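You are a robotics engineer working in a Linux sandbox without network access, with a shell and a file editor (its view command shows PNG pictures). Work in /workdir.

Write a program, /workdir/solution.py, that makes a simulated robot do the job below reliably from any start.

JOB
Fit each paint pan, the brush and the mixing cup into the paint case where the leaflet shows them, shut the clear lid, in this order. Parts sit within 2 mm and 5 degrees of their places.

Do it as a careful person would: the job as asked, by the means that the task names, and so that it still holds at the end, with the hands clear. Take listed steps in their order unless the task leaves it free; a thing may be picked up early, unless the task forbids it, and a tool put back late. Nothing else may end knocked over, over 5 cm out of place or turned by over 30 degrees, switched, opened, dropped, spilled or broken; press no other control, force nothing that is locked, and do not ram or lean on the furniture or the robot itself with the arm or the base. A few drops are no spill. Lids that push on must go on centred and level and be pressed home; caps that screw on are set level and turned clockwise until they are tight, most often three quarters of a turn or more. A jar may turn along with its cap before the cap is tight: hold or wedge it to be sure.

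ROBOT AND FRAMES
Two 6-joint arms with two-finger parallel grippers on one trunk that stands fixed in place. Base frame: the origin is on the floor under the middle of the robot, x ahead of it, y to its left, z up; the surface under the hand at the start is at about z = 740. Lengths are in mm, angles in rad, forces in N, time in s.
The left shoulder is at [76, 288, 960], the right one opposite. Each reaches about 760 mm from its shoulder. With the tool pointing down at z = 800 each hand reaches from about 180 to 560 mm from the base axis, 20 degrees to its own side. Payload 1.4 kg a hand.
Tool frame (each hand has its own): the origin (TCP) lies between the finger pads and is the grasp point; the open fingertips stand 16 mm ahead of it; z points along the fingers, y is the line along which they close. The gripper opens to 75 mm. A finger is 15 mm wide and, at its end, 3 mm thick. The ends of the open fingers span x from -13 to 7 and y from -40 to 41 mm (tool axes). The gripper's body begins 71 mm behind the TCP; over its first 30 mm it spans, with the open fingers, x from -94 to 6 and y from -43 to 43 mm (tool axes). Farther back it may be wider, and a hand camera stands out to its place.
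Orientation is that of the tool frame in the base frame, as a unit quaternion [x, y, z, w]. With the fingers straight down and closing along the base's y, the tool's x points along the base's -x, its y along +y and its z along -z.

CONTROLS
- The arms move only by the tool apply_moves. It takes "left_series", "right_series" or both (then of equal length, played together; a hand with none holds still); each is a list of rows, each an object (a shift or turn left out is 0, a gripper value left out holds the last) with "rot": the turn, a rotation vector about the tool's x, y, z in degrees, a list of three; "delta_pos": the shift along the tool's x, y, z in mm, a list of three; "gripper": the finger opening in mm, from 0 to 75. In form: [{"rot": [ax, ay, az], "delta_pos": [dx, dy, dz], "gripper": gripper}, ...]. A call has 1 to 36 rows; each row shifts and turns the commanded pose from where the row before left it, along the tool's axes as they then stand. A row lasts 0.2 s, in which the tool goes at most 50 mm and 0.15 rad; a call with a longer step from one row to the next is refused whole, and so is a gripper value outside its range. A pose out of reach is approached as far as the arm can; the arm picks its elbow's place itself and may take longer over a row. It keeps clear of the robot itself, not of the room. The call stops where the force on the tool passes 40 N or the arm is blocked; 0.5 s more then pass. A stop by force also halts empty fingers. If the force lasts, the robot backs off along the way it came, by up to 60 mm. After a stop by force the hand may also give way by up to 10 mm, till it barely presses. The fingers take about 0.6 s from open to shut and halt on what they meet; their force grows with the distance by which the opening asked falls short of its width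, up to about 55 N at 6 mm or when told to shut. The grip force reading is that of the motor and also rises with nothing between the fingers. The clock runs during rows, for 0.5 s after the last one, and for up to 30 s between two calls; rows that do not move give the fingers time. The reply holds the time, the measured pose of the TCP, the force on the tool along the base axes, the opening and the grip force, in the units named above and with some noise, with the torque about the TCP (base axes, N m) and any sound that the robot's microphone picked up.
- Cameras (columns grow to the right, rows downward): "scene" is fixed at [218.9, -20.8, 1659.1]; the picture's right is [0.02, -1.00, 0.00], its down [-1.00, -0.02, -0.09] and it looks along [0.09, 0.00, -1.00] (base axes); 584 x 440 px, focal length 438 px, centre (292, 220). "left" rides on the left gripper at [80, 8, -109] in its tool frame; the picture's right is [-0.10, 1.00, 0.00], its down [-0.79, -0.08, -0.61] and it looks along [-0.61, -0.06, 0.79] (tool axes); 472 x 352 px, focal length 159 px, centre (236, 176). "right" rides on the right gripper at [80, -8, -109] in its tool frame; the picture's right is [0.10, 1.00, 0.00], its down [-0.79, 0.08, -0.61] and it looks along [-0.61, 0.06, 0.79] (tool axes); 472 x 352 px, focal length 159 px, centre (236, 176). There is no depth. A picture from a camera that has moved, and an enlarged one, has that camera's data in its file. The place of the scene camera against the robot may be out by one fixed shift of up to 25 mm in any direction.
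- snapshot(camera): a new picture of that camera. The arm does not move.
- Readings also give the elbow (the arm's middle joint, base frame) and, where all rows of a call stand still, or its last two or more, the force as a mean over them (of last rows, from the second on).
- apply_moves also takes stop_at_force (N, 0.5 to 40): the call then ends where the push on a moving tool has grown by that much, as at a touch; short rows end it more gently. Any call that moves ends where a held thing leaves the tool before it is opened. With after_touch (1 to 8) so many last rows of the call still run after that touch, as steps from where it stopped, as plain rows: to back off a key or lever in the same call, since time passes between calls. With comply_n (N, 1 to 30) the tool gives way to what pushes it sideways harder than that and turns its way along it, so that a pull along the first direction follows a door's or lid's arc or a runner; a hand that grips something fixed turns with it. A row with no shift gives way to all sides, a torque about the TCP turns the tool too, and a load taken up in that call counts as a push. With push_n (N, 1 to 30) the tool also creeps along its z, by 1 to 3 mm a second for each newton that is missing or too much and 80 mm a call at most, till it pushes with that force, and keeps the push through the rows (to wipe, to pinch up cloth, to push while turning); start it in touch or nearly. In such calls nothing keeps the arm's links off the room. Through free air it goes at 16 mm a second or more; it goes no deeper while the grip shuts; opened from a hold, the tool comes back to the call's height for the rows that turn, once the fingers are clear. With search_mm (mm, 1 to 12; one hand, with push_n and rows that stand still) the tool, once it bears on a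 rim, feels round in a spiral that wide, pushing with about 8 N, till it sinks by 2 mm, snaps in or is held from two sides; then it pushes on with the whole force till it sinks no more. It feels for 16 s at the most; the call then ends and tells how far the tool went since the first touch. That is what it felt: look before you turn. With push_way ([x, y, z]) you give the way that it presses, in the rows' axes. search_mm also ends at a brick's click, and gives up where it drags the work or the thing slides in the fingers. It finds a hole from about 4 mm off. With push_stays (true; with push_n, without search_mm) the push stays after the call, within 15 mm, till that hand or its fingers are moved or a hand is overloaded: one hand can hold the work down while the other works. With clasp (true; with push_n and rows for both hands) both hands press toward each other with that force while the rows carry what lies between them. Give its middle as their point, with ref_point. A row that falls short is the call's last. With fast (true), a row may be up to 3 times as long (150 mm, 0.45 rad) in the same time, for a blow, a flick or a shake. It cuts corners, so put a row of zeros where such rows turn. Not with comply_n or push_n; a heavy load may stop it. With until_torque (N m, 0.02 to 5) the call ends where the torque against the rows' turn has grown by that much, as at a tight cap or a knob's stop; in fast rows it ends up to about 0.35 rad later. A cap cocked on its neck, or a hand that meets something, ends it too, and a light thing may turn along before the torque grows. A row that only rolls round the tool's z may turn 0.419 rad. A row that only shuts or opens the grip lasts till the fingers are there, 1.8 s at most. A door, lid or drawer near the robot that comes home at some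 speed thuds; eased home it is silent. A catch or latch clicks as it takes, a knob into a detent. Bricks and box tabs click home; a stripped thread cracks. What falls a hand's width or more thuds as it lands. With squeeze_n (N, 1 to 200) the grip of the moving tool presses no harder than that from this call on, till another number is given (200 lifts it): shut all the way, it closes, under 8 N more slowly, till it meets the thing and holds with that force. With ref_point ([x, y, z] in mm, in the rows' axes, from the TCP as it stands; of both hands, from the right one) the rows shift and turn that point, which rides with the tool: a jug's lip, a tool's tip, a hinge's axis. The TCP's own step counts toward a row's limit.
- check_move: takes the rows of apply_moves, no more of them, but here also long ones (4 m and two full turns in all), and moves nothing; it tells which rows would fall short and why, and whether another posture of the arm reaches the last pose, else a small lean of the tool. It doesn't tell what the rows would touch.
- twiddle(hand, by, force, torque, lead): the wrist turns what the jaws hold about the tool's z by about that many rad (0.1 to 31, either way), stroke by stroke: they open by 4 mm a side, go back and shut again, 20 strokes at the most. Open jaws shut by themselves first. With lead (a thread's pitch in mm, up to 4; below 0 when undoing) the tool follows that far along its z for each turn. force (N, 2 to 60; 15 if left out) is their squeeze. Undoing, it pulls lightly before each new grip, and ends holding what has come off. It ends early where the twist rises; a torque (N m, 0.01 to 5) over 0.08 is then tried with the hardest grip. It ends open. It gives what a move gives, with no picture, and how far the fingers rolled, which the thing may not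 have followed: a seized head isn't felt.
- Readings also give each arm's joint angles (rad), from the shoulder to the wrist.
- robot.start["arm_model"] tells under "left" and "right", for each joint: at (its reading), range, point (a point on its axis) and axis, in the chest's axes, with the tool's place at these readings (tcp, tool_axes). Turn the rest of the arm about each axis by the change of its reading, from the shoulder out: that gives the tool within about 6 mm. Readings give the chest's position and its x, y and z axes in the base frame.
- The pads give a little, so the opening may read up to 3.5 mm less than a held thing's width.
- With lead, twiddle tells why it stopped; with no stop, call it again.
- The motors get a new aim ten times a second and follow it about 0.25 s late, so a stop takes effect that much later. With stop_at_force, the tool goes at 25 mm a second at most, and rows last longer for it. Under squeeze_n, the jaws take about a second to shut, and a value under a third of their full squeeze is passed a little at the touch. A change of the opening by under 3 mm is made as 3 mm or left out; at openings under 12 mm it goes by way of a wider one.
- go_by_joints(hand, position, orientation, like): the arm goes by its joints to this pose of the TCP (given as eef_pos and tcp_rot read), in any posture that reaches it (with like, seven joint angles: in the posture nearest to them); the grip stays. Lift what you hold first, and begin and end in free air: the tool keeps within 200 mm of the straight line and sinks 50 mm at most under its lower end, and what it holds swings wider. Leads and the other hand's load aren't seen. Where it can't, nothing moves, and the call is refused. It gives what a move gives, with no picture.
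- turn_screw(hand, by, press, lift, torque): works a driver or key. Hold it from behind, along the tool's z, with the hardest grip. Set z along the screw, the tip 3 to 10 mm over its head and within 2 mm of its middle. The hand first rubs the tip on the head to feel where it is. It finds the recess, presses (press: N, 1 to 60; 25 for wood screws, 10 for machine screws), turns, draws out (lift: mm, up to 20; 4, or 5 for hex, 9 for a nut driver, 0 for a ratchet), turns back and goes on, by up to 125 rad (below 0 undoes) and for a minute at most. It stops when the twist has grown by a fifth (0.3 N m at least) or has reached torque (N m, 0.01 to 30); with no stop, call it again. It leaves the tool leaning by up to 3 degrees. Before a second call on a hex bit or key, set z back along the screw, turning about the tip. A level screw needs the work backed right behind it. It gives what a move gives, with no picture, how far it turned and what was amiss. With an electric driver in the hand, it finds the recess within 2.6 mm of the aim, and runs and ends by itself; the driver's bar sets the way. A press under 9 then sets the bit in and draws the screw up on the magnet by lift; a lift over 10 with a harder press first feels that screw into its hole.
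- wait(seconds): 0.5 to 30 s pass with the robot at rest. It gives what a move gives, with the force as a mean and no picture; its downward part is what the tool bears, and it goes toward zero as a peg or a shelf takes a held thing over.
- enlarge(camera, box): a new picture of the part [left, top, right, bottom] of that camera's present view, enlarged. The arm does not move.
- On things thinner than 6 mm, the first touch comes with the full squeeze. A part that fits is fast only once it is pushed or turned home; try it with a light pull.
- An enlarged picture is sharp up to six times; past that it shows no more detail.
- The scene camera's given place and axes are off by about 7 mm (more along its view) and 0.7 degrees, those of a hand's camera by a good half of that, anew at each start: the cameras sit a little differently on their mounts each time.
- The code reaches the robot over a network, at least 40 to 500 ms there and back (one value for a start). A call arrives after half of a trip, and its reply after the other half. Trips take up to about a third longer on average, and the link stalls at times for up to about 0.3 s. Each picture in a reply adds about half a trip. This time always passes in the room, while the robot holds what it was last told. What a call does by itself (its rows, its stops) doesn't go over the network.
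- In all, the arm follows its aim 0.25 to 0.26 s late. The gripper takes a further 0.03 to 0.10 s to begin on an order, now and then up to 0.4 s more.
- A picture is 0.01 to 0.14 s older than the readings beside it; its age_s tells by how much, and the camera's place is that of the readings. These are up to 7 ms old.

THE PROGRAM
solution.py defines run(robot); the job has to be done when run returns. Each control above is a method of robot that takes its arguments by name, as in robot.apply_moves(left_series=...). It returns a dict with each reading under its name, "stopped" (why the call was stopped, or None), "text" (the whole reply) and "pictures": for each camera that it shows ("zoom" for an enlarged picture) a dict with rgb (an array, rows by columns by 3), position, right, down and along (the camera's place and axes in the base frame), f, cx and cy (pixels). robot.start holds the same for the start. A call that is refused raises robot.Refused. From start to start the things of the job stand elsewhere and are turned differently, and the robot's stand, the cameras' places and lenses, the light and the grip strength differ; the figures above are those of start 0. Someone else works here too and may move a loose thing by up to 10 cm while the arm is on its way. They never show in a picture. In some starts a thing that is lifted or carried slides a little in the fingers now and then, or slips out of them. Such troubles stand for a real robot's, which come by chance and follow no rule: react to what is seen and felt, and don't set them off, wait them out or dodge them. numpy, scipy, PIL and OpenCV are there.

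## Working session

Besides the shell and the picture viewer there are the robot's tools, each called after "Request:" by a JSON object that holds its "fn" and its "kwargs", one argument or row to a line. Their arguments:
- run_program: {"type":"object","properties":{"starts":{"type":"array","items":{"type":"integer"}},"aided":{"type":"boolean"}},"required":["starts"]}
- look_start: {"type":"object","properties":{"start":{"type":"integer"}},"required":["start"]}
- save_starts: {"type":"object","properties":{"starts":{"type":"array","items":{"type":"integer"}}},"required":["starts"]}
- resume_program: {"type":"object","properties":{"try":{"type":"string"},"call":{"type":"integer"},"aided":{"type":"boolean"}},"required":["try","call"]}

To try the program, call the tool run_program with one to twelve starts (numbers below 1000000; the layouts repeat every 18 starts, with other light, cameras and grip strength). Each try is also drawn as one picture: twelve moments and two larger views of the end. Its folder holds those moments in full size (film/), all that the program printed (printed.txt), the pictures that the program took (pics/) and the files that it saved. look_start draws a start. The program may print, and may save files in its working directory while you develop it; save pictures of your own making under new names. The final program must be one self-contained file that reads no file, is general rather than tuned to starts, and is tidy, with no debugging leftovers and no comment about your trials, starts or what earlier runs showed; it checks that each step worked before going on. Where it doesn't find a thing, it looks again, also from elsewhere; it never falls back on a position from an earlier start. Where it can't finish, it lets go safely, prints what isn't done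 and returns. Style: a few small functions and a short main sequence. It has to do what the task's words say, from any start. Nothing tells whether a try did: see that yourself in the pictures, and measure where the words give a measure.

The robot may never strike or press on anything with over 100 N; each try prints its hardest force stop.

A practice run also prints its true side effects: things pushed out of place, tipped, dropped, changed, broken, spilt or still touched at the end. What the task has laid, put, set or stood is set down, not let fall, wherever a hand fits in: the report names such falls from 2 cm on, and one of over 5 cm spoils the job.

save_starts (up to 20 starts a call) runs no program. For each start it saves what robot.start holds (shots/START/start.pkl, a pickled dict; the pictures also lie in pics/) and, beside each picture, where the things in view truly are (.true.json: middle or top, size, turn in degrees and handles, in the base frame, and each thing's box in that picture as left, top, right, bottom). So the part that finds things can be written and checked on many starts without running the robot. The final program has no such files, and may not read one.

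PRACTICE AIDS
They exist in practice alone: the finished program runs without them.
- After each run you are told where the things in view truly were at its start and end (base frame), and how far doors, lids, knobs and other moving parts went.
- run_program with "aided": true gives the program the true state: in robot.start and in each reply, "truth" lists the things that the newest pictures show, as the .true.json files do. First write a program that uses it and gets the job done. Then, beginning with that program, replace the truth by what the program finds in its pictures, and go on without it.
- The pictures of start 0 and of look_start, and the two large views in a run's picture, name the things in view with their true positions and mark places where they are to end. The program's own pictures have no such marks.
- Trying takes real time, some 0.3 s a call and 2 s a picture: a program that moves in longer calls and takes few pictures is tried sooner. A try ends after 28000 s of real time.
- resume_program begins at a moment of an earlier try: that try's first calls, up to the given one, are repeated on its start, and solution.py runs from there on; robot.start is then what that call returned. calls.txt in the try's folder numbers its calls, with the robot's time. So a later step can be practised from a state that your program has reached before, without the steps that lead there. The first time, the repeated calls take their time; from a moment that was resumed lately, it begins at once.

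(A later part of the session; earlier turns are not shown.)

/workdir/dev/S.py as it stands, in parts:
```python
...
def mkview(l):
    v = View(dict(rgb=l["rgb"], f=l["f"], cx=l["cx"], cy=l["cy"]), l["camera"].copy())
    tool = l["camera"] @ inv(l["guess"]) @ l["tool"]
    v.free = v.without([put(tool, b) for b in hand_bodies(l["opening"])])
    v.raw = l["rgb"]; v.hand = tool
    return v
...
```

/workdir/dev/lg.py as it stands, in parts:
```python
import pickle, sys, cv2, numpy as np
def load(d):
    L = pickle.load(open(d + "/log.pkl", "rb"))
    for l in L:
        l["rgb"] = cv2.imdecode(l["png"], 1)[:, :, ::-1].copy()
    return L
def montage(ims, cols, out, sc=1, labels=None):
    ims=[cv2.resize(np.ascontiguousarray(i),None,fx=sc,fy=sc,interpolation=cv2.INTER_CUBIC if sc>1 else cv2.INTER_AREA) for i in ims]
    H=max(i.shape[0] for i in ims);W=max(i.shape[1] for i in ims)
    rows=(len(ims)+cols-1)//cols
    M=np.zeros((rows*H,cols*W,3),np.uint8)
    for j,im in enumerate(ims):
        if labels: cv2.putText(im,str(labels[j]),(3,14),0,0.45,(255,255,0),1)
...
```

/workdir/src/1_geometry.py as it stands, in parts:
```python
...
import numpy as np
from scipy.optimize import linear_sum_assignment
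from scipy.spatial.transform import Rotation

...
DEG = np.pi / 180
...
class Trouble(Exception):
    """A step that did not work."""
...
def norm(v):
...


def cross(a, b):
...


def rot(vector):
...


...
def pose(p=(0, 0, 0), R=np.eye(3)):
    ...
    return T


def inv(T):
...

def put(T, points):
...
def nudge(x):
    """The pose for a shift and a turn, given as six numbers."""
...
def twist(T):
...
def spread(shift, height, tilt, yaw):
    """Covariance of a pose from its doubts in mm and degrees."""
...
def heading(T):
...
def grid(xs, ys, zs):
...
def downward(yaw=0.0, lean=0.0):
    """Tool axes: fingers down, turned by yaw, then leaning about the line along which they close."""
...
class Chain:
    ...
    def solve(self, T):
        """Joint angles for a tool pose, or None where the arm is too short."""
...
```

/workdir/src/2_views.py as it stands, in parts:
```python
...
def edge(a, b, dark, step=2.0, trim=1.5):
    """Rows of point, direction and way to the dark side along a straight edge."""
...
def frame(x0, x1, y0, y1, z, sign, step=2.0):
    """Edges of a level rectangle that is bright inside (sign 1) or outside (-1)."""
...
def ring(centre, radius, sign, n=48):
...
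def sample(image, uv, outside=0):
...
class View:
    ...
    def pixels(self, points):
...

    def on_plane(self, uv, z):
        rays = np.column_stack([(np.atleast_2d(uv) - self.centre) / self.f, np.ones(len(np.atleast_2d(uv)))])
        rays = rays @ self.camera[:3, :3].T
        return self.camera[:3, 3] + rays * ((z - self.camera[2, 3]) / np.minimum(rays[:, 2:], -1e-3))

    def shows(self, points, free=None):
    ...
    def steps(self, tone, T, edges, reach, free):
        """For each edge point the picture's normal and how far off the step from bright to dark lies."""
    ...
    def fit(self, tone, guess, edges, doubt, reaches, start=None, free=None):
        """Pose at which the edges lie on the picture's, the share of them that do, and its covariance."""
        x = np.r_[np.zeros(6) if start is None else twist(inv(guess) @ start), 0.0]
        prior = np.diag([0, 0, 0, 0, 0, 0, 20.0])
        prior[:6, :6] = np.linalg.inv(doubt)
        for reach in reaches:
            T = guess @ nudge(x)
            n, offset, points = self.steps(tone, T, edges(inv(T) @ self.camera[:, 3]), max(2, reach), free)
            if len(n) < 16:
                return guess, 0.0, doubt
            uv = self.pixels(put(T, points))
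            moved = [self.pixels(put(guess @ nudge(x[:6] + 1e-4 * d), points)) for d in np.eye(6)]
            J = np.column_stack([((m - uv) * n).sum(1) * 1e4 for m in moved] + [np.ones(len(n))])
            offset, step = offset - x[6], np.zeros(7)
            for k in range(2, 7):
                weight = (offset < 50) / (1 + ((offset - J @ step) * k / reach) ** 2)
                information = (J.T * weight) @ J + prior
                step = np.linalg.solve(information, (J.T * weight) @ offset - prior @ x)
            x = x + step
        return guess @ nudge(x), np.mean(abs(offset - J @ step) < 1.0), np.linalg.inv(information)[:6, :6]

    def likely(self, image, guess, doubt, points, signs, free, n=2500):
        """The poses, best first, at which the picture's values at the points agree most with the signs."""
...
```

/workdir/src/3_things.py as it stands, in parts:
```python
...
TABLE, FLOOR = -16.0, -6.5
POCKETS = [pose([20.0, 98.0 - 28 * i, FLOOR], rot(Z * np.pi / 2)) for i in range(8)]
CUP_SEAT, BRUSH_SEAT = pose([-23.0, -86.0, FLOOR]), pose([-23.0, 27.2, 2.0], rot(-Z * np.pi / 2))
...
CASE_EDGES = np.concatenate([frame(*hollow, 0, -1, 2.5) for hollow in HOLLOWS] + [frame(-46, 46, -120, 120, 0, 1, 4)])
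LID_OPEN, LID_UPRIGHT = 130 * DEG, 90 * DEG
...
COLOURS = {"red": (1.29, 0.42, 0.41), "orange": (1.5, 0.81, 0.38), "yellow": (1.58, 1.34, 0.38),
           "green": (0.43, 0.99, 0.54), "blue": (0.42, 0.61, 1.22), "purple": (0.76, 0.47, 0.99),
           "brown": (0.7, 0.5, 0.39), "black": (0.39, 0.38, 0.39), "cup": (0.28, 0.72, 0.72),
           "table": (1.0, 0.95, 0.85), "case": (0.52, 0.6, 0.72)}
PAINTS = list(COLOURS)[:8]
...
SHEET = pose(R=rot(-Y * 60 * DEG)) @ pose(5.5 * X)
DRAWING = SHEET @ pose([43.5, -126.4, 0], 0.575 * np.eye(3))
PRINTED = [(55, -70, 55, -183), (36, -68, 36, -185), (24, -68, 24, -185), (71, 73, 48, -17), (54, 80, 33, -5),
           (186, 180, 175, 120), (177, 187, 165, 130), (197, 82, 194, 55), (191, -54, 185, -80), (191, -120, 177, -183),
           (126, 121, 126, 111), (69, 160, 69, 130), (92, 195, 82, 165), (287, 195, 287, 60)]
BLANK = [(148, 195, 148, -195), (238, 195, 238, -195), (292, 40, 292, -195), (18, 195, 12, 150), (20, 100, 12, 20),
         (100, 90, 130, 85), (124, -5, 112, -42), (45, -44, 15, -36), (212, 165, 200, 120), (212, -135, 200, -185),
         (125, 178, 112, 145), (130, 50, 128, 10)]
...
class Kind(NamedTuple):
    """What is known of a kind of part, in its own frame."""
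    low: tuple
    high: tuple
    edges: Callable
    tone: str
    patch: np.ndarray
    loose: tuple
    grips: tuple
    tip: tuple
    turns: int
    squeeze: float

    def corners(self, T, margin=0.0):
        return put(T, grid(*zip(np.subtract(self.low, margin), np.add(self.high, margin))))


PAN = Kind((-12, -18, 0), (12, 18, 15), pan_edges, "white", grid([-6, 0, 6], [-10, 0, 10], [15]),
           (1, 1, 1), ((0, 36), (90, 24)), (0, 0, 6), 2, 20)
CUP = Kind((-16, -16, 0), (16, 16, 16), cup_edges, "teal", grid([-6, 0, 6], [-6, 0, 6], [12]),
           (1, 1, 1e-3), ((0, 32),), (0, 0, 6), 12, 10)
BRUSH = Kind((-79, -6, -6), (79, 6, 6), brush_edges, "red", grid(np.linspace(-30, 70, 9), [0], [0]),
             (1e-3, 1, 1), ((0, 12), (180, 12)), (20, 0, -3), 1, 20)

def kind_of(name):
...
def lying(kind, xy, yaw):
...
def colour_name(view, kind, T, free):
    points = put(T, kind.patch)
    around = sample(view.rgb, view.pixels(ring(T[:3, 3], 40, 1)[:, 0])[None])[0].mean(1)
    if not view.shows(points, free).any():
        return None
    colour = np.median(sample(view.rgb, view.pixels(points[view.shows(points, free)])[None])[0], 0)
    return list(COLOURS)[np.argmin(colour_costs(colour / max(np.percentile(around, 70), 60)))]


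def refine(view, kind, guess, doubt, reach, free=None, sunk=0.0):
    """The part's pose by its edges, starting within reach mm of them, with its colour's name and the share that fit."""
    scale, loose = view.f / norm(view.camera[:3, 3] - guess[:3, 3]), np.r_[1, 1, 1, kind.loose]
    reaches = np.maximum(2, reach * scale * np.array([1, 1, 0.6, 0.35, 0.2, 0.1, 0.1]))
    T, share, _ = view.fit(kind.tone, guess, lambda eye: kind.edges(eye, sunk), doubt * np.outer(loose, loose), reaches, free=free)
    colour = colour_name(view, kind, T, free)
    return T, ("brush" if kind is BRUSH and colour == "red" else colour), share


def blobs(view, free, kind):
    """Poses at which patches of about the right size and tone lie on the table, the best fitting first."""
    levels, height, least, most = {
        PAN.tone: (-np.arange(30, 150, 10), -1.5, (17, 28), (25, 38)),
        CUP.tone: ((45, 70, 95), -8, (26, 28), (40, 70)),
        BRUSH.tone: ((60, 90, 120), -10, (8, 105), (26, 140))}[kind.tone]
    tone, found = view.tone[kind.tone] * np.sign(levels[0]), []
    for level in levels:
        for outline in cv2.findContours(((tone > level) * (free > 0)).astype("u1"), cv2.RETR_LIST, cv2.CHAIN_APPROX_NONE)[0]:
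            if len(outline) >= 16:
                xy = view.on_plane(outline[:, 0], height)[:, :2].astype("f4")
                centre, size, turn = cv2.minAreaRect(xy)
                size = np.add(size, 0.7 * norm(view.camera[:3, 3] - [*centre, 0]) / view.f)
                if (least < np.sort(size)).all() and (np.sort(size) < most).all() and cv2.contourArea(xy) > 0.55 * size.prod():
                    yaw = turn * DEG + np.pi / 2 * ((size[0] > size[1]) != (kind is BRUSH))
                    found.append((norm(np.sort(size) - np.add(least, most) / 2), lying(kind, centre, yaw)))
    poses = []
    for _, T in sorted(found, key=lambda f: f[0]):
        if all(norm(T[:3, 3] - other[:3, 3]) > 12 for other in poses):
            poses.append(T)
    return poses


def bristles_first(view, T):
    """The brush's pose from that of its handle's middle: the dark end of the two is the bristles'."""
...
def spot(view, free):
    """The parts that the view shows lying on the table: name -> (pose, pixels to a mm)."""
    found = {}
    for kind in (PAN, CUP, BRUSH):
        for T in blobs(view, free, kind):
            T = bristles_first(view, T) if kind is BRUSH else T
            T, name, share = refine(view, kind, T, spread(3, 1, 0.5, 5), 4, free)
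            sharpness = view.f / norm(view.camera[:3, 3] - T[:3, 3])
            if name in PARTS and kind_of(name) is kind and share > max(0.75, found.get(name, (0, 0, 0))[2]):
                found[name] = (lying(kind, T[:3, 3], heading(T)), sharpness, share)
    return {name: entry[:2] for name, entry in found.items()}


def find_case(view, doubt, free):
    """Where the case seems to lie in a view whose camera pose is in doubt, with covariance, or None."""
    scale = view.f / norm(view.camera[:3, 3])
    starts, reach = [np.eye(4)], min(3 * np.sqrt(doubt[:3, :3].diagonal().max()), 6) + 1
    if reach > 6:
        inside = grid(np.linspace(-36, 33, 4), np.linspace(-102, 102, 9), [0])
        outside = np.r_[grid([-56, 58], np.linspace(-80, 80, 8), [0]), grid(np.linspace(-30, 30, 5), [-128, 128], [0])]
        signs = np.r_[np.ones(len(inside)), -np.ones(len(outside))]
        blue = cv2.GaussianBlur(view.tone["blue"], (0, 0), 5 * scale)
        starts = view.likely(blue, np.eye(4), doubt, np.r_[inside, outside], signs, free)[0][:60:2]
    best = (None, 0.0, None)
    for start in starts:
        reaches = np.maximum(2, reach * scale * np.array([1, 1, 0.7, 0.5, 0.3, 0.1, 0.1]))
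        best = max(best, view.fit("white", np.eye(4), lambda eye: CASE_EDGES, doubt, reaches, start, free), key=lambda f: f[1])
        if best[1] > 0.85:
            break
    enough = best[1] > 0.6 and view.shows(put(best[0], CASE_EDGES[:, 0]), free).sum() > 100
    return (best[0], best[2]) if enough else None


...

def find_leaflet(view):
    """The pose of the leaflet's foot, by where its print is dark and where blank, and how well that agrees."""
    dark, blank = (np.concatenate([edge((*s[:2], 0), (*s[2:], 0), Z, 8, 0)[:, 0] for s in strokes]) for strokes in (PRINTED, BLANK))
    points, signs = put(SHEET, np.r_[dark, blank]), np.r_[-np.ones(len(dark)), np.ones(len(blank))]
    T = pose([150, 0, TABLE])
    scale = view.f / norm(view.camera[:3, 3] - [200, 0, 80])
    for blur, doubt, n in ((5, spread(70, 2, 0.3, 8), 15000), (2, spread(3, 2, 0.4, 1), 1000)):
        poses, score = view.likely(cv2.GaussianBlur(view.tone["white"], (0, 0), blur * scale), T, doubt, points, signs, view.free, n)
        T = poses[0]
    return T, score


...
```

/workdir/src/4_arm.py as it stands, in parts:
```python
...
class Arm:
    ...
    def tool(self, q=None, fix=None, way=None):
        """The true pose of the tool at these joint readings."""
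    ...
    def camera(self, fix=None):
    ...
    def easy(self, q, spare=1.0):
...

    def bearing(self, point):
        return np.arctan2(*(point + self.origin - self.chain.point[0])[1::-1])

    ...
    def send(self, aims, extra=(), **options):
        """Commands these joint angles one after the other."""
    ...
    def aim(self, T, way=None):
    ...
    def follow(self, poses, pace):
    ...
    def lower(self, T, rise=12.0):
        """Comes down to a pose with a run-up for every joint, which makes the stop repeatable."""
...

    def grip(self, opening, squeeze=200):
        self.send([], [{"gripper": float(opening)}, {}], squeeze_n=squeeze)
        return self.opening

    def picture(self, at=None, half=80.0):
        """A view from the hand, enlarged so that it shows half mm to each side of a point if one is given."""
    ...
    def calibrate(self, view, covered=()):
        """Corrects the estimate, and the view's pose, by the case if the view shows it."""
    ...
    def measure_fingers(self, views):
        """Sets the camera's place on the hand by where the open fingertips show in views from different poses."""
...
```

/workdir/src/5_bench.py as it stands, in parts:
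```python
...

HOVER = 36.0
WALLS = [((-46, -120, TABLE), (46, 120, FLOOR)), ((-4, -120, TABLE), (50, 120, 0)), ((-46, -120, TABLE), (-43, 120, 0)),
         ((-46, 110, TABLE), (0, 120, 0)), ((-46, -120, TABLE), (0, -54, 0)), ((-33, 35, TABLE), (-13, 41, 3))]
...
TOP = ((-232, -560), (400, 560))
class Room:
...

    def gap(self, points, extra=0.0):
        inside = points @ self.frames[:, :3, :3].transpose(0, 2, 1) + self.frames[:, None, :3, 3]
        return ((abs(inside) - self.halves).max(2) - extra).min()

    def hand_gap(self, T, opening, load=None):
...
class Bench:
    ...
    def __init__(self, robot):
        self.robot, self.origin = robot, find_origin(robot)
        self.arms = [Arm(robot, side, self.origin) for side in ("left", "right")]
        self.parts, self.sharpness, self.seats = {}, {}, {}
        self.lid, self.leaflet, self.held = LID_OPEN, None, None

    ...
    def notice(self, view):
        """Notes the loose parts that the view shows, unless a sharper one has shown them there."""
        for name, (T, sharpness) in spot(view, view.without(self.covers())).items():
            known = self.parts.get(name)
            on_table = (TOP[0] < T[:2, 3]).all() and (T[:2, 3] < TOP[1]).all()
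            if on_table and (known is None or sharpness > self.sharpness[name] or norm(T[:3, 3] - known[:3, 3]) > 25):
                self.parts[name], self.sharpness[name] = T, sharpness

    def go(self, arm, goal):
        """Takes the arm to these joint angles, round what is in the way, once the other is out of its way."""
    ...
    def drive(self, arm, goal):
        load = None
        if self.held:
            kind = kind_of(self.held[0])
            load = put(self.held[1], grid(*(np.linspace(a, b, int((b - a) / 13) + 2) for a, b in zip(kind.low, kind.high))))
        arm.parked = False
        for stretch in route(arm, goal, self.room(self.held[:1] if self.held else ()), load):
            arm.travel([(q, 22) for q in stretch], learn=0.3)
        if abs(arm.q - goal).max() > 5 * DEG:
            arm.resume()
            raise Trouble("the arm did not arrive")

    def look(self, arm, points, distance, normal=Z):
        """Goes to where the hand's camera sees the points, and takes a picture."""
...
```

View /workdir/view/m.png

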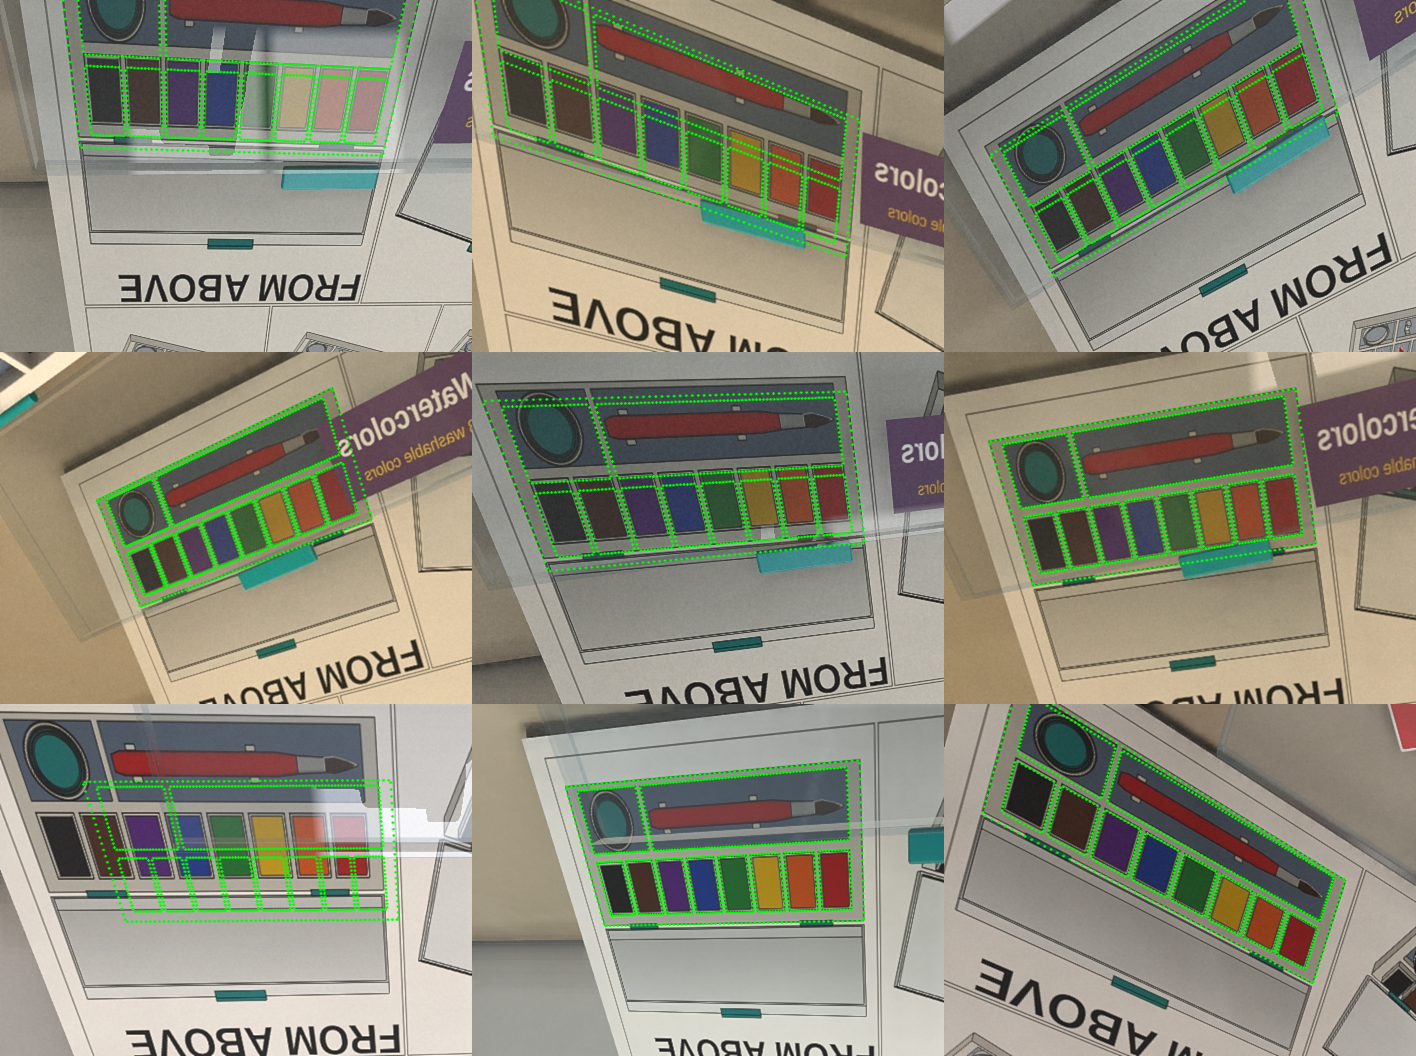

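```bash
cd /workdir && python - <<'EOF'
s=open("src/3_things.py").read()
i=s.index("def find_leaflet")
s=s[:i]+'''def match_print(view, T, dark, blank, blur, doubt, n):
    """The leaflet's pose near T at which the picture is dark and blank at these points, and how well that agrees."""
    light = cv2.GaussianBlur(view.tone["white"], (0, 0), blur * view.scale(put(T, dark.mean(0))))
    poses, score = view.likely(light, T, doubt, np.r_[dark, blank], np.r_[-np.ones(len(dark)), np.ones(len(blank))], view.free, n)
    return poses[0], score


def find_leaflet(view):
    """The rough pose of the leaflet's foot, or None."""
    dark, blank = (put(SHEET, np.concatenate([edge((*s[:2], 0), (*s[2:], 0), Z, 8, 0)[:, 0] for s in strokes]))
                   for strokes in (PRINTED, BLANK))
    T, _ = match_print(view, pose([150, 0, TABLE]), dark, blank, 5, spread(70, 2, 0.3, 8), 15000)
    T, score = match_print(view, T, dark, blank, 2, spread(3, 2, 0.4, 1), 1000)
    return T if score > 0.6 else None


def find_drawing(view, T):
    """The leaflet's exact pose by its drawing of the case from above, or None."""
    dark = put(DRAWING, grid([-38, -9, 7, 20, 33], [P[1, 3] for P in POCKETS], [0]))
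    blank = put(DRAWING, np.r_[grid([-53, 58], range(-110, 111, 20), [0]), grid([-35, -12, 12, 35], [-118, 118], [0]),
                               grid([12, 28], range(-84, 85, 28), [0])])
    rough, _ = match_print(view, T, dark, blank, 1.5, spread(15, 3, 0.5, 3), 8000)
    edges = CASE_EDGES[abs(CASE_EDGES[:, 0, :2] / [46, 120]).max(1) < 1] @ DRAWING[:3, :3].T + np.outer(X, DRAWING[:3, 3])
    reaches = view.scale(put(T, DRAWING[:3, 3])) * np.array([4, 3, 2, 1, 1, 1])
    T, share, _ = view.fit("white", T, lambda eye: edges, spread(15, 3, 0.7, 3), reaches, rough)
    return T if share > 0.7 else None


def read_leaflet(view, T):
    """The colours drawn in the pockets, from left to right, or None unless each shows plainly."""
    places = put(T @ DRAWING, np.array([P[:3, 3] * [1, 1, 0] + grid(range(-12, 13, 4), [-6, 0, 6], [0]) for P in POCKETS]))
    paper = np.median(view.colours(put(T @ DRAWING, grid([-52, 75, 95], range(-110, 111, 20), [0]))), 0)
    seen, known = 1.5 * np.percentile(view.colours(places), 30, axis=1) / paper, np.array([COLOURS[name] for name in PAINTS])
    seen, known = (colours - colours.min(1, keepdims=True) for colours in (seen, known))
    order = np.min([np.linalg.norm(seen[:, None] - veil * known, axis=2) for veil in (0.45, 0.6, 0.8, 1)], 0).argmin(1)
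    return [PAINTS[i] for i in order] if len(set(order)) == len(PAINTS) else None
'''
s=s.replace('''    around = sample(view.rgb, view.pixels(ring(T[:3, 3], 40, 1)[:, 0])[None])[0].mean(1)
''','''    around = view.colours(ring(T[:3, 3], 40, 1)[:, 0]).mean(1)
''')
s=s.replace('''np.median(sample(view.rgb, view.pixels(points[view.shows(points, free)])[None])[0], 0)''','''np.median(view.colours(points[view.shows(points, free)]), 0)''')
s=s.replace('''    scale, loose = view.f / norm(view.camera[:3, 3] - guess[:3, 3]), np.r_[1, 1, 1, kind.loose]
    reaches = np.maximum(2, reach * scale * np.array([1, 1, 0.6, 0.35, 0.2, 0.1, 0.1]))
''','''    reaches, loose = reach * view.scale(guess[:3, 3]) * np.array([1, 1, 0.6, 0.35, 0.2, 0.1, 0.1]), np.r_[1, 1, 1, kind.loose]
''')
s=s.replace("0.7 * norm(view.camera[:3, 3] - [*centre, 0]) / view.f","0.7 / view.scale([*centre, 0])")
s=s.replace('''            sharpness = view.f / norm(view.camera[:3, 3] - T[:3, 3])
''','').replace("heading(T)), sharpness, share)","heading(T)), view.scale(T[:3, 3]), share)")
s=s.replace('''    scale = view.f / norm(view.camera[:3, 3])
    starts''','''    scale = view.scale(np.zeros(3))
    starts''')
s=s.replace("reaches = np.maximum(2, reach * scale * np.array([1, 1, 0.7, 0.5, 0.3, 0.1, 0.1]))","reaches = reach * scale * np.array([1, 1, 0.7, 0.5, 0.3, 0.1, 0.1])")
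open("src/3_things.py","w").write(s)
s=open("src/2_views.py").read()
s=s.replace('''    def on_plane(self''','''    def scale(self, point):
        return self.f / norm(self.camera[:3, 3] - point)

    def colours(self, points):
        return sample(self.rgb, self.pixels(points).reshape(1, -1, 2)).reshape(np.shape(points))

    def on_plane(self''')
s=s.replace('''        for reach in reaches:
            T = guess @ nudge(x)
            n, offset, points = self.steps(tone, T, edges(inv(T) @ self.camera[:, 3]), max(2, reach), free)''','''        for reach in np.maximum(2, reaches):
            T = guess @ nudge(x)
            n, offset, points = self.steps(tone, T, edges(inv(T) @ self.camera[:, 3]), reach, free)''')
open("src/2_views.py","w").write(s)
s=open("src/1_geometry.py").read()
s=s.replace("from scipy.optimize import linear_sum_assignment\n","")
open("src/1_geometry.py","w").write(s)
EOF
cat > dev/t_lf2.py <<'EOF'
exec(open("/workdir/dev/S.py").read())
import time
ims=[]
for run in ("013_start17","013_start0"):
    L=load("runs/"+run)
    for i,l in enumerate(L):
        if l["tag"].endswith("study_leaflet"):
            v=mkview(l); T=find_leaflet(mkview(L[i-1])); t=time.time()
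            T2=find_drawing(v,T)
            if T2 is None: print(run,i,T[:3,3],None); continue
            print(run,i,T[:3,3],T2[:3,3],round(heading(T2)/DEG,1),read_leaflet(v,T2),round(time.time()-t,1))
EOF
python dev/t_lf2.py
```

```text
013_start17 13 [129.51  87.08 -19.57] None
013_start17 15 [133.85  93.22 -22.16] [113.29  92.94 -18.68] -4.2 ['red', 'orange', 'yellow', 'green', 'blue', 'purple', 'brown', 'black'] 0.2
013_start17 17 [124.99  87.05 -19.27] [113.    86.45 -19.12] -4.3 ['red', 'orange', 'yellow', 'green', 'blue', 'purple', 'brown', 'black'] 0.2
013_start17 19 [109.12  96.2  -17.31] [110.36  92.23 -16.83] -4.1 ['red', 'orange', 'yellow', 'green', 'blue', 'purple', 'brown', 'black'] 0.3
013_start17 21 [133.31  82.99 -18.12] [117.88  86.56 -15.42] -4.9 ['red', 'orange', 'yellow', 'green', 'blue', 'purple', 'brown', 'black'] 0.2
013_start17 23 [118.45  98.38 -18.77] [112.5   93.23 -17.37] -4.1 ['red', 'orange', 'yellow', 'green', 'blue', 'purple', 'brown', 'black'] 0.2
013_start0 13 [177.76  -3.46 -21.06] [172.31 -10.14 -21.24] -1.2 ['red', 'orange', 'yellow', 'green', 'blue', 'purple', 'brown', 'black'] 0.2
013_start0 15 [160.02  -1.48 -19.03] [170.31   5.83 -18.25] 0.5 ['red', 'orange', 'yellow', 'green', 'blue', 'purple', 'brown', 'black'] 0.3
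013_start0 17 [174.56   1.07 -19.62] [171.89   0.4  -18.23] -0.0 ['red', 'orange', 'yellow', 'green', 'blue', 'purple', 'brown', 'black'] 0.2
```

```bash
cd /workdir && cat > src/6_survey.py <<'EOF'


# ---------------------------------------------------------------- looking round

def survey(bench):
    """Calibrates both arms by the case, reads the leaflet and notes where the parts lie."""
    views = [view for arm in bench.arms for view in learn_arm(bench, arm)]
    for arm in sorted(bench.arms * 3, key=lambda arm: arm.parked):
        order = study_leaflet(bench, arm)
        if order:
            break
    else:
        raise Trouble("the leaflet could not be read")
    bench.seats = {**dict(zip(order, POCKETS)), "brush": BRUSH_SEAT, "cup": CUP_SEAT}
    for view in views:
        bench.notice(view)


def learn_arm(bench, arm):
    """Looks at the case from three poses; returns the views."""
    views, fingers = [], [arm.picture(put(arm.tool(), 5 * Z), 60)]
    for distance in (260, 220, 170, 240, 200, 250, 210):
        view = bench.look(arm, CASE_EDGES[::12, 0], distance)
        if fingers:
            fingers.append(arm.picture(put(arm.tool(), 5 * Z), 60))
            fingers = [] if arm.measure_fingers(fingers) else fingers
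            view.camera = arm.camera()
        views += [view] if not fingers and bench.calibrate(arm, view) else []
        if len(views) == 3:
            return views
    raise Trouble(f"the {arm.side} camera could not be matched to the case")


def study_leaflet(bench, arm):
    """Notes where the leaflet stands; returns the order of the colours in it, or None."""
    sheet = put(pose([150, 0, TABLE]) @ SHEET, grid([20, 60, 120, 200], np.linspace(-200, 200, 7), [0]))
    view = bench.look(arm, np.r_[sheet, CASE_EDGES[::25, 0]], 310, rot(-Y * 25 * DEG) @ Z)
    foot = find_leaflet(view) if bench.calibrate(arm, view) else None
    if foot is None:
        return None
    close = arm.picture(put(foot, DRAWING[:3, 3]), 110)
    foot = find_drawing(close, foot)
    if foot is None:
        return None
    bench.leaflet = foot
    bench.notice(view)
    return read_leaflet(close, foot)


def search(bench, name, near):
    """Looks over the table, outward from a place, until the part is found."""
    regions = [[*near[:2], TABLE], *grid([-130, 20, 160], [-400, -240, -80, 80, 240, 400], [TABLE])]
    for centre in np.array(sorted(regions, key=lambda p: norm(p[:2] - near[:2])) * 2):
        if name in bench.parts:
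            return
        arm = min(bench.arms, key=lambda a: norm((centre + a.origin - a.chain.point[0])[:2]) + 120 * a.parked)
        try:
            view = bench.look(arm, centre + grid([-80, 0, 80], [-90, 0, 90], [0]), 240)
        except Trouble:
            continue
        bench.calibrate(arm, view)
        bench.notice(view)
        bench.notice(arm.picture(centre, 150))
    raise Trouble(f"the {name} part is not in sight")


def examine(arm, name, guess, doubt):
    """The part's pose in a close view of where it is thought to be, or None if it isn't there."""
    kind = kind_of(name)
    view = arm.picture(put(guess, kind.patch.mean(0)), 25 + 1.2 * max(kind.high))
    sunk = np.clip(-guess[2, 3], 0, -FLOOR) * (norm(guess[:2, 3] - CUP_SEAT[:2, 3]) < 5)
    fits = [refine(view, kind, guess @ pose(shift), doubt, 3, sunk=sunk) for shift in grid([0, -4, 4], [0, -4, 4], [0])]
    T, _, share = max(fits, key=lambda fit: fit[2] * (fit[1] == name) - 0.005 * norm(fit[0][:3, 3] - guess[:3, 3]))
    if _ != name or share < 0.6:
        return None
    return bristles_first(view, T @ pose(20 * X)) if kind is BRUSH and T[2, 3] < -4 else T
EOF
cat > src/7_job.py <<'EOF'


# ---------------------------------------------------------------- planning a move

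class Move(NamedTuple):
    """A part's way from one pose to another; grip is the tool's pose in the part's frame."""
    name: str
    arm: Arm
    grip: np.ndarray
    width: float
    opening: float
    source: np.ndarray
    target: np.ndarray


def above(kind, T):
    return pose(Z * max(CARRY - T[2, 3] - kind.low[2], 18)) @ T


def level(T):
    return pose(T[:3, 3], rot(Z * heading(T)))


def tipped(kind, seat, back, height):
    """The part over its seat, tipped so that one corner leads, and set back from that corner."""
    lead = np.array(kind.lead)
    return pose(seat[:3, 3] - back * np.sign(lead) + height * Z, rot(cross(Z, lead) * DEG) @ seat[:3, :3])


def holds(bench, name, T, seated=False, room=None):
    """For each manner of gripping, the cheapest free way to have the fingers round the part: (cost, pose, opening, joints)."""
    kind, room, found = kind_of(name), room or bench.room([name]), {}
    for (turn, width), lean, up, k in itertools.product(kind.grips, LEANS, (0, 3), range(kind.turns)):
        P = T @ pose(R=rot(Z * 2 * np.pi * k / kind.turns))
        low, grip = tipped(kind, P, 0, 4) if seated else P, kind.grip(turn, lean, up)
        path = [low @ grip, pose(15 * Z) @ low @ grip, above(kind, low) @ grip]
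        for arm in bench.arms:
            if not all(arm.easy(arm.chain.solve(pose(arm.origin) @ G), 0.5) for G in path[::2]):
                continue
            gap, opening = max((min(min(room.hand_gap(G, width + play) for G in path), play / 2), width + play)
                               for play in ((8,) if seated else (8, 12, 16)))
            joints = [arm.joints(G) for G in path[::2]] if gap > 1.5 else [None]
            if all(q is not None for q in joints):
                cost = 15 / gap + abs(lean) / 15 + up / 2 + arm.strain(joints[1]) + 0.7 * arm.parked
                key = (arm, turn, width, lean, up)
                found[key] = min(found.get(key, [np.inf]), [cost, P, opening, joints[1]], key=lambda hold: hold[0])
    return found


def pair(name, here, there):
    """The cheapest move with one grip that suits both ends, or None."""
    cost = lambda key: here[key][0] + there[key][0] + 0.2 * norm(here[key][3] - there[key][3])
    key = min((key for key in here if key in there), key=cost, default=None)
    return key and Move(name, key[0], kind_of(name).grip(key[1], *key[3:]), key[2], here[key][2], here[key][1], there[key][1])


def detour(bench, name, here):
    """A move to a free spot on the table from which the part can go to its seat."""
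    kind, room = kind_of(name), bench.room([name], LID_OPEN)
    onward = holds(bench, name, bench.seats[name], True, room)
    spots = [lying(kind, p, yaw * DEG) for p in grid(range(-180, 41, 30), range(-240, 241, 30), [0]) for yaw in (0, 45, 90, 135)]
    body = grid(*(np.linspace(a, b, 5) for a, b in zip(kind.low[:2], kind.high[:2])), [kind.low[2] + 3])
    spots = [T for T in spots if room.beside(put(T, body)) > 22 and kind.corners(T)[:, 0].min() > TOP[0][0] + 30]
    for T in sorted(spots, key=lambda T: norm(T[:2, 3] - [-60, 0]) + 0.5 * norm(T[:2, 3] - bench.parts[name][:2, 3]))[:80:2]:
        move = pair(name, here, holds(bench, name, T))
        if move and pair(name, holds(bench, name, T, room=room), onward):
            return move
    raise Trouble(f"no free spot for the {name} part")


def next_move(bench, name):
    """The move that brings the part to its seat or nearer to that, or None if it can't be gripped."""
    here = holds(bench, name, bench.parts[name])
    return here and (pair(name, here, holds(bench, name, bench.seats[name], True)) or detour(bench, name, here))


# ---------------------------------------------------------------- picking and placing

def pick(bench, move):
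    """Takes the part, unless a close look shows that it lies otherwise than planned; returns whether it did."""
    name, arm, kind = move.name, move.arm, kind_of(move.name)
    arm.grip(move.opening)
    bench.go(arm, arm.aim(above(kind, move.source) @ move.grip))
    view = arm.picture()
    bench.calibrate(arm, view)
    bench.notice(view)
    seen = examine(arm, name, move.source, spread(4, 3, 2, 5))
    if seen is None:
        if norm(bench.parts[name][:3, 3] - move.source[:3, 3]) < 5:
            bench.forget(name)
        return False
    seen = level(seen)
    bench.parts[name], bench.sharpness[name] = pose(Z * max(0, TABLE - kind.low[2] - seen[2, 3])) @ seen, np.inf
    room, change = bench.room([name]), twist(inv(move.source) @ seen)
    gap = min(room.hand_gap(pose(rise * Z) @ bench.parts[name] @ move.grip, move.opening) for rise in (0, 15))
    if gap < 1 or norm(change[:2]) > 10 or abs(change[5]) > 12 * DEG:
        return False
    arm.lower(seen @ move.grip)
    if abs(arm.grip(0, kind.squeeze) - move.width + 1) > 4:
        raise Trouble(f"the grip missed the {name} part")
    bench.held = (name, inv(move.grip))
    del bench.parts[name]
    arm.follow([pose(6 * Z) @ seen @ move.grip, above(kind, seen) @ move.grip], 5)
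    return True


def sight_held(bench, arm):
    """Measures afresh where the hand is and how the part sits in it; returns the part's pose."""
    name, inside = bench.held
    bench.calibrate(arm, arm.picture())
    T = examine(arm, name, arm.tool() @ inside, spread(2, 2, 4, 3))
    if T is None:
        raise Trouble(f"the {name} part does not show in the hand")
    bench.held = (name, inv(arm.tool()) @ T)
    return T


def release(bench, arm, width):
    name, inside = bench.held
    kind, T = kind_of(name), arm.tool() @ inside
    bench.held, bench.parts[name], bench.sharpness[name] = None, level(T), 0
    arm.grip(width + 8)
    arm.follow([pose(10 * Z) @ arm.tool(), above(kind, T) @ inv(inside)], 5)


def insert(bench, move):
    """Dips the part's leading corner into its seat, slides it against the walls there and lets the rest down."""
    arm, kind, seat = move.arm, kind_of(move.name), move.target
    for _ in range(5):
        bench.go(arm, arm.aim(above(kind, tipped(kind, seat, 2, 0)) @ inv(bench.held[1])))
        sight_held(bench, arm)
        grip = inv(bench.held[1])
        arm.lower(tipped(kind, seat, 2, 5.5) @ grip)
        arm.follow([tipped(kind, seat, -4, 3.5) @ grip, tipped(kind, seat, -4, -1) @ grip, pose(-1 * Z) @ seat @ grip], 2)
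        miss = sight_held(bench, arm)[:3, 3] - seat[:3, 3]
        if norm(miss[:2]) < 1.5 and miss[2] < 3.5:
            return release(bench, arm, move.width)
        arm.follow([pose(12 * Z) @ arm.tool()], 4)
    raise Trouble(f"the {move.name} part would not go in")


def set_down(bench, move):
    arm, kind = move.arm, kind_of(move.name)
    bench.go(arm, arm.aim(above(kind, move.target) @ move.grip))
    sight_held(bench, arm)
    arm.lower(pose(-1.5 * Z) @ move.target @ inv(bench.held[1]))
    release(bench, arm, move.width)


def check_seat(bench, arm, name, seat):
    """Notes whether the part lies in its seat."""
    T = examine(arm, name, seat, spread(1.5, 2, 3, 2))
    miss = None if T is None else twist(inv(seat) @ T)
    if miss is not None and norm(miss[:2]) < 1.6 and abs(miss[2]) < 2.5 and norm(miss[3:]) < 4 * DEG:
        bench.parts[name] = seat
        bench.done.add(name)
    else:
        bench.done.discard(name)
        bench.forget(name) if T is None else bench.parts.update({name: level(T)})


def carry(bench, move):
    if not pick(bench, move):
        return
    if norm(move.target[:3, 3] - bench.seats[move.name][:3, 3]) > 1:
        return set_down(bench, move)
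    insert(bench, move)
    bench.calibrate(move.arm, move.arm.picture())
    check_seat(bench, move.arm, move.name, move.target)
EOF
python - <<'EOF'
s=open("/workdir/src/3_things.py").read()
s=s.replace('''    squeeze: float

    def corners(self, T, margin=0.0):
        return put(T, grid(*zip(np.subtract(self.low, margin), np.add(self.high, margin))))
''','''    squeeze: float
    lead: tuple

    def corners(self, T, margin=0.0):
        return put(T, grid(*zip(np.subtract(self.low, margin), np.add(self.high, margin))))

    def grip(self, turn, lean, up):
        return pose(self.tip + up * Z, downward(turn * DEG, lean * DEG)) @ pose(-16 * Z)
''')
s=s.replace("(0, 0, 6), 2, 20)","(0, 0, 6), 2, 20, (-4, 6, 0))").replace("(0, 0, 6), 12, 10)","(0, 0, 6), 12, 10, (-7, 0, 0))").replace("(20, 0, -3), 1, 20)","(20, 0, -3), 1, 20, (0, 0, 0))")
open("/workdir/src/3_things.py","w").write(s)
s=open("/workdir/src/4_arm.py").read()
s=s.replace('''    def bearing(self, point):''','''    def strain(self, q):
        """Grows as the joints near the ends of their ranges."""
        low, high = (self.chain.range + self.SPARE).T
        return 3 * np.exp(-np.minimum(q - low, high - q) / 0.3).sum()

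    def bearing(self, point):''')
s=s.replace('''    def grip(self, opening, squeeze=200):
        self.send([], [{"gripper": float(opening)}, {}], squeeze_n=squeeze)
        return self.opening''','''    def grip(self, opening, squeeze=10):
        if abs(opening - self.opening) > 1.5:
            self.send([], [{"gripper": float(opening)}, {}], squeeze_n=squeeze)
        return self.opening''')
open("/workdir/src/4_arm.py","w").write(s)
s=open("/workdir/src/5_bench.py").read()
s=s.replace("HOVER = 36.0\n","CARRY = 20.0\nLEANS = (0, -12, 12, -24, 24, -34, 34)\n")
s=s.replace('''    def gap(self, points, extra=0.0):
        inside = points @ self.frames[:, :3, :3].transpose(0, 2, 1) + self.frames[:, None, :3, 3]
        return ((abs(inside) - self.halves).max(2) - extra).min()
''','''    def distances(self, points):
        inside = points @ self.frames[:, :3, :3].transpose(0, 2, 1) + self.frames[:, None, :3, 3]
        return (abs(inside) - self.halves).max(2)

    def gap(self, points, extra=0.0):
        return (self.distances(points) - extra).min()

    def beside(self, points):
        """The gap to all but the first box, which is the table."""
        return self.distances(points)[1:].min()
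''')
s=s.replace("self.parts, self.sharpness, self.seats = {}, {}, {}","self.parts, self.sharpness, self.seats, self.last_seen, self.done = {}, {}, {}, {}, set()")
s=s.replace('''            if on_table and (known is None or sharpness > self.sharpness[name] or norm(T[:3, 3] - known[:3, 3]) > 25):
                self.parts[name], self.sharpness[name] = T, sharpness
''','''            if not on_table or name in self.done or self.held and name == self.held[0]:
                continue
            if known is None or sharpness > self.sharpness[name] or norm(T[:3, 3] - known[:3, 3]) > 25:
                self.parts[name], self.sharpness[name] = T, sharpness

    def forget(self, name):
        self.last_seen[name] = self.parts.pop(name)[:3, 3]
''')
s=s.replace("self.room(self.held[:1] if self.held else ()), load)","self.room(), load)")
open("/workdir/src/5_bench.py","w").write(s)
EOF
cat dev/t_r3.py dev/t_h.py | head -40
```

```text
exec(open("/workdir/dev/S.py").read())
class Rb: pass
rb = Rb(); rb.start = pickle.load(open("shots/0/start.pkl", "rb"))
L = Arm(rb, "left", [415, 0, 756])
Rt = downward(-0.9, 0.5)
for x,z in ((20,130),(110,120),(146,50),(60,80),(-32,-20),(-32,60)):
    print(x,z,L.joints(pose((x, 70, z), Rt) @ pose([0, 0, -16])))
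exec(open('dev/t_case.py').read().split("if __name__")[0])
V=pickle.load(open('dev/case_views.pkl','rb'))
def plane(p,T,o,a,b,na,nb,s,grid=True):
    u=np.arange(0,na,1/s); v=np.arange(0,nb,1/s)
    P=np.array(o)+u[None,:,None]*np.array(a)+v[:,None,None]*np.array(b)
    im=sample(p['rgb'],project(p,put(T,P)))[:,:,::-1].copy()
    if grid:
        for k in range(0,nb,5): im[k*s,::8]=(0,0,255)
        for k in range(0,na,5): im[::8,k*s]=(0,0,255)
    return im
ims=[]
ims.append(plane(*V[4],(38.5,30,15),-Y,-Z,40,30,10))
ims.append(plane(*V[1],(38.5,30,15),-Y,-Z,40,30,10))
ims.append(plane(*V[3],(-46,-90,15),-Y,-Z,40,30,10))
ims.append(plane(*V[2],(-46,130,15),-Y,-Z,40,30,10))
ims.append(plane(*V[5],(-43,41,15),X,-Z,40,30,10))
ims.append(plane(*V[5],(-43,-35,15),X,-Z,40,30,10))
ims.append(plane(*V[3],(-3,-66,0),-Y,-X,40,40,10)[:300])
ims.append(plane(*V[0],(-3,-66,0),-Y,-X,40,40,10)[:300])
cv2.imwrite('view/a.png',np.vstack([np.hstack(ims[:4]),np.hstack(ims[4:])]))
for p,T in V: print(inv(T)[:3,3])
```

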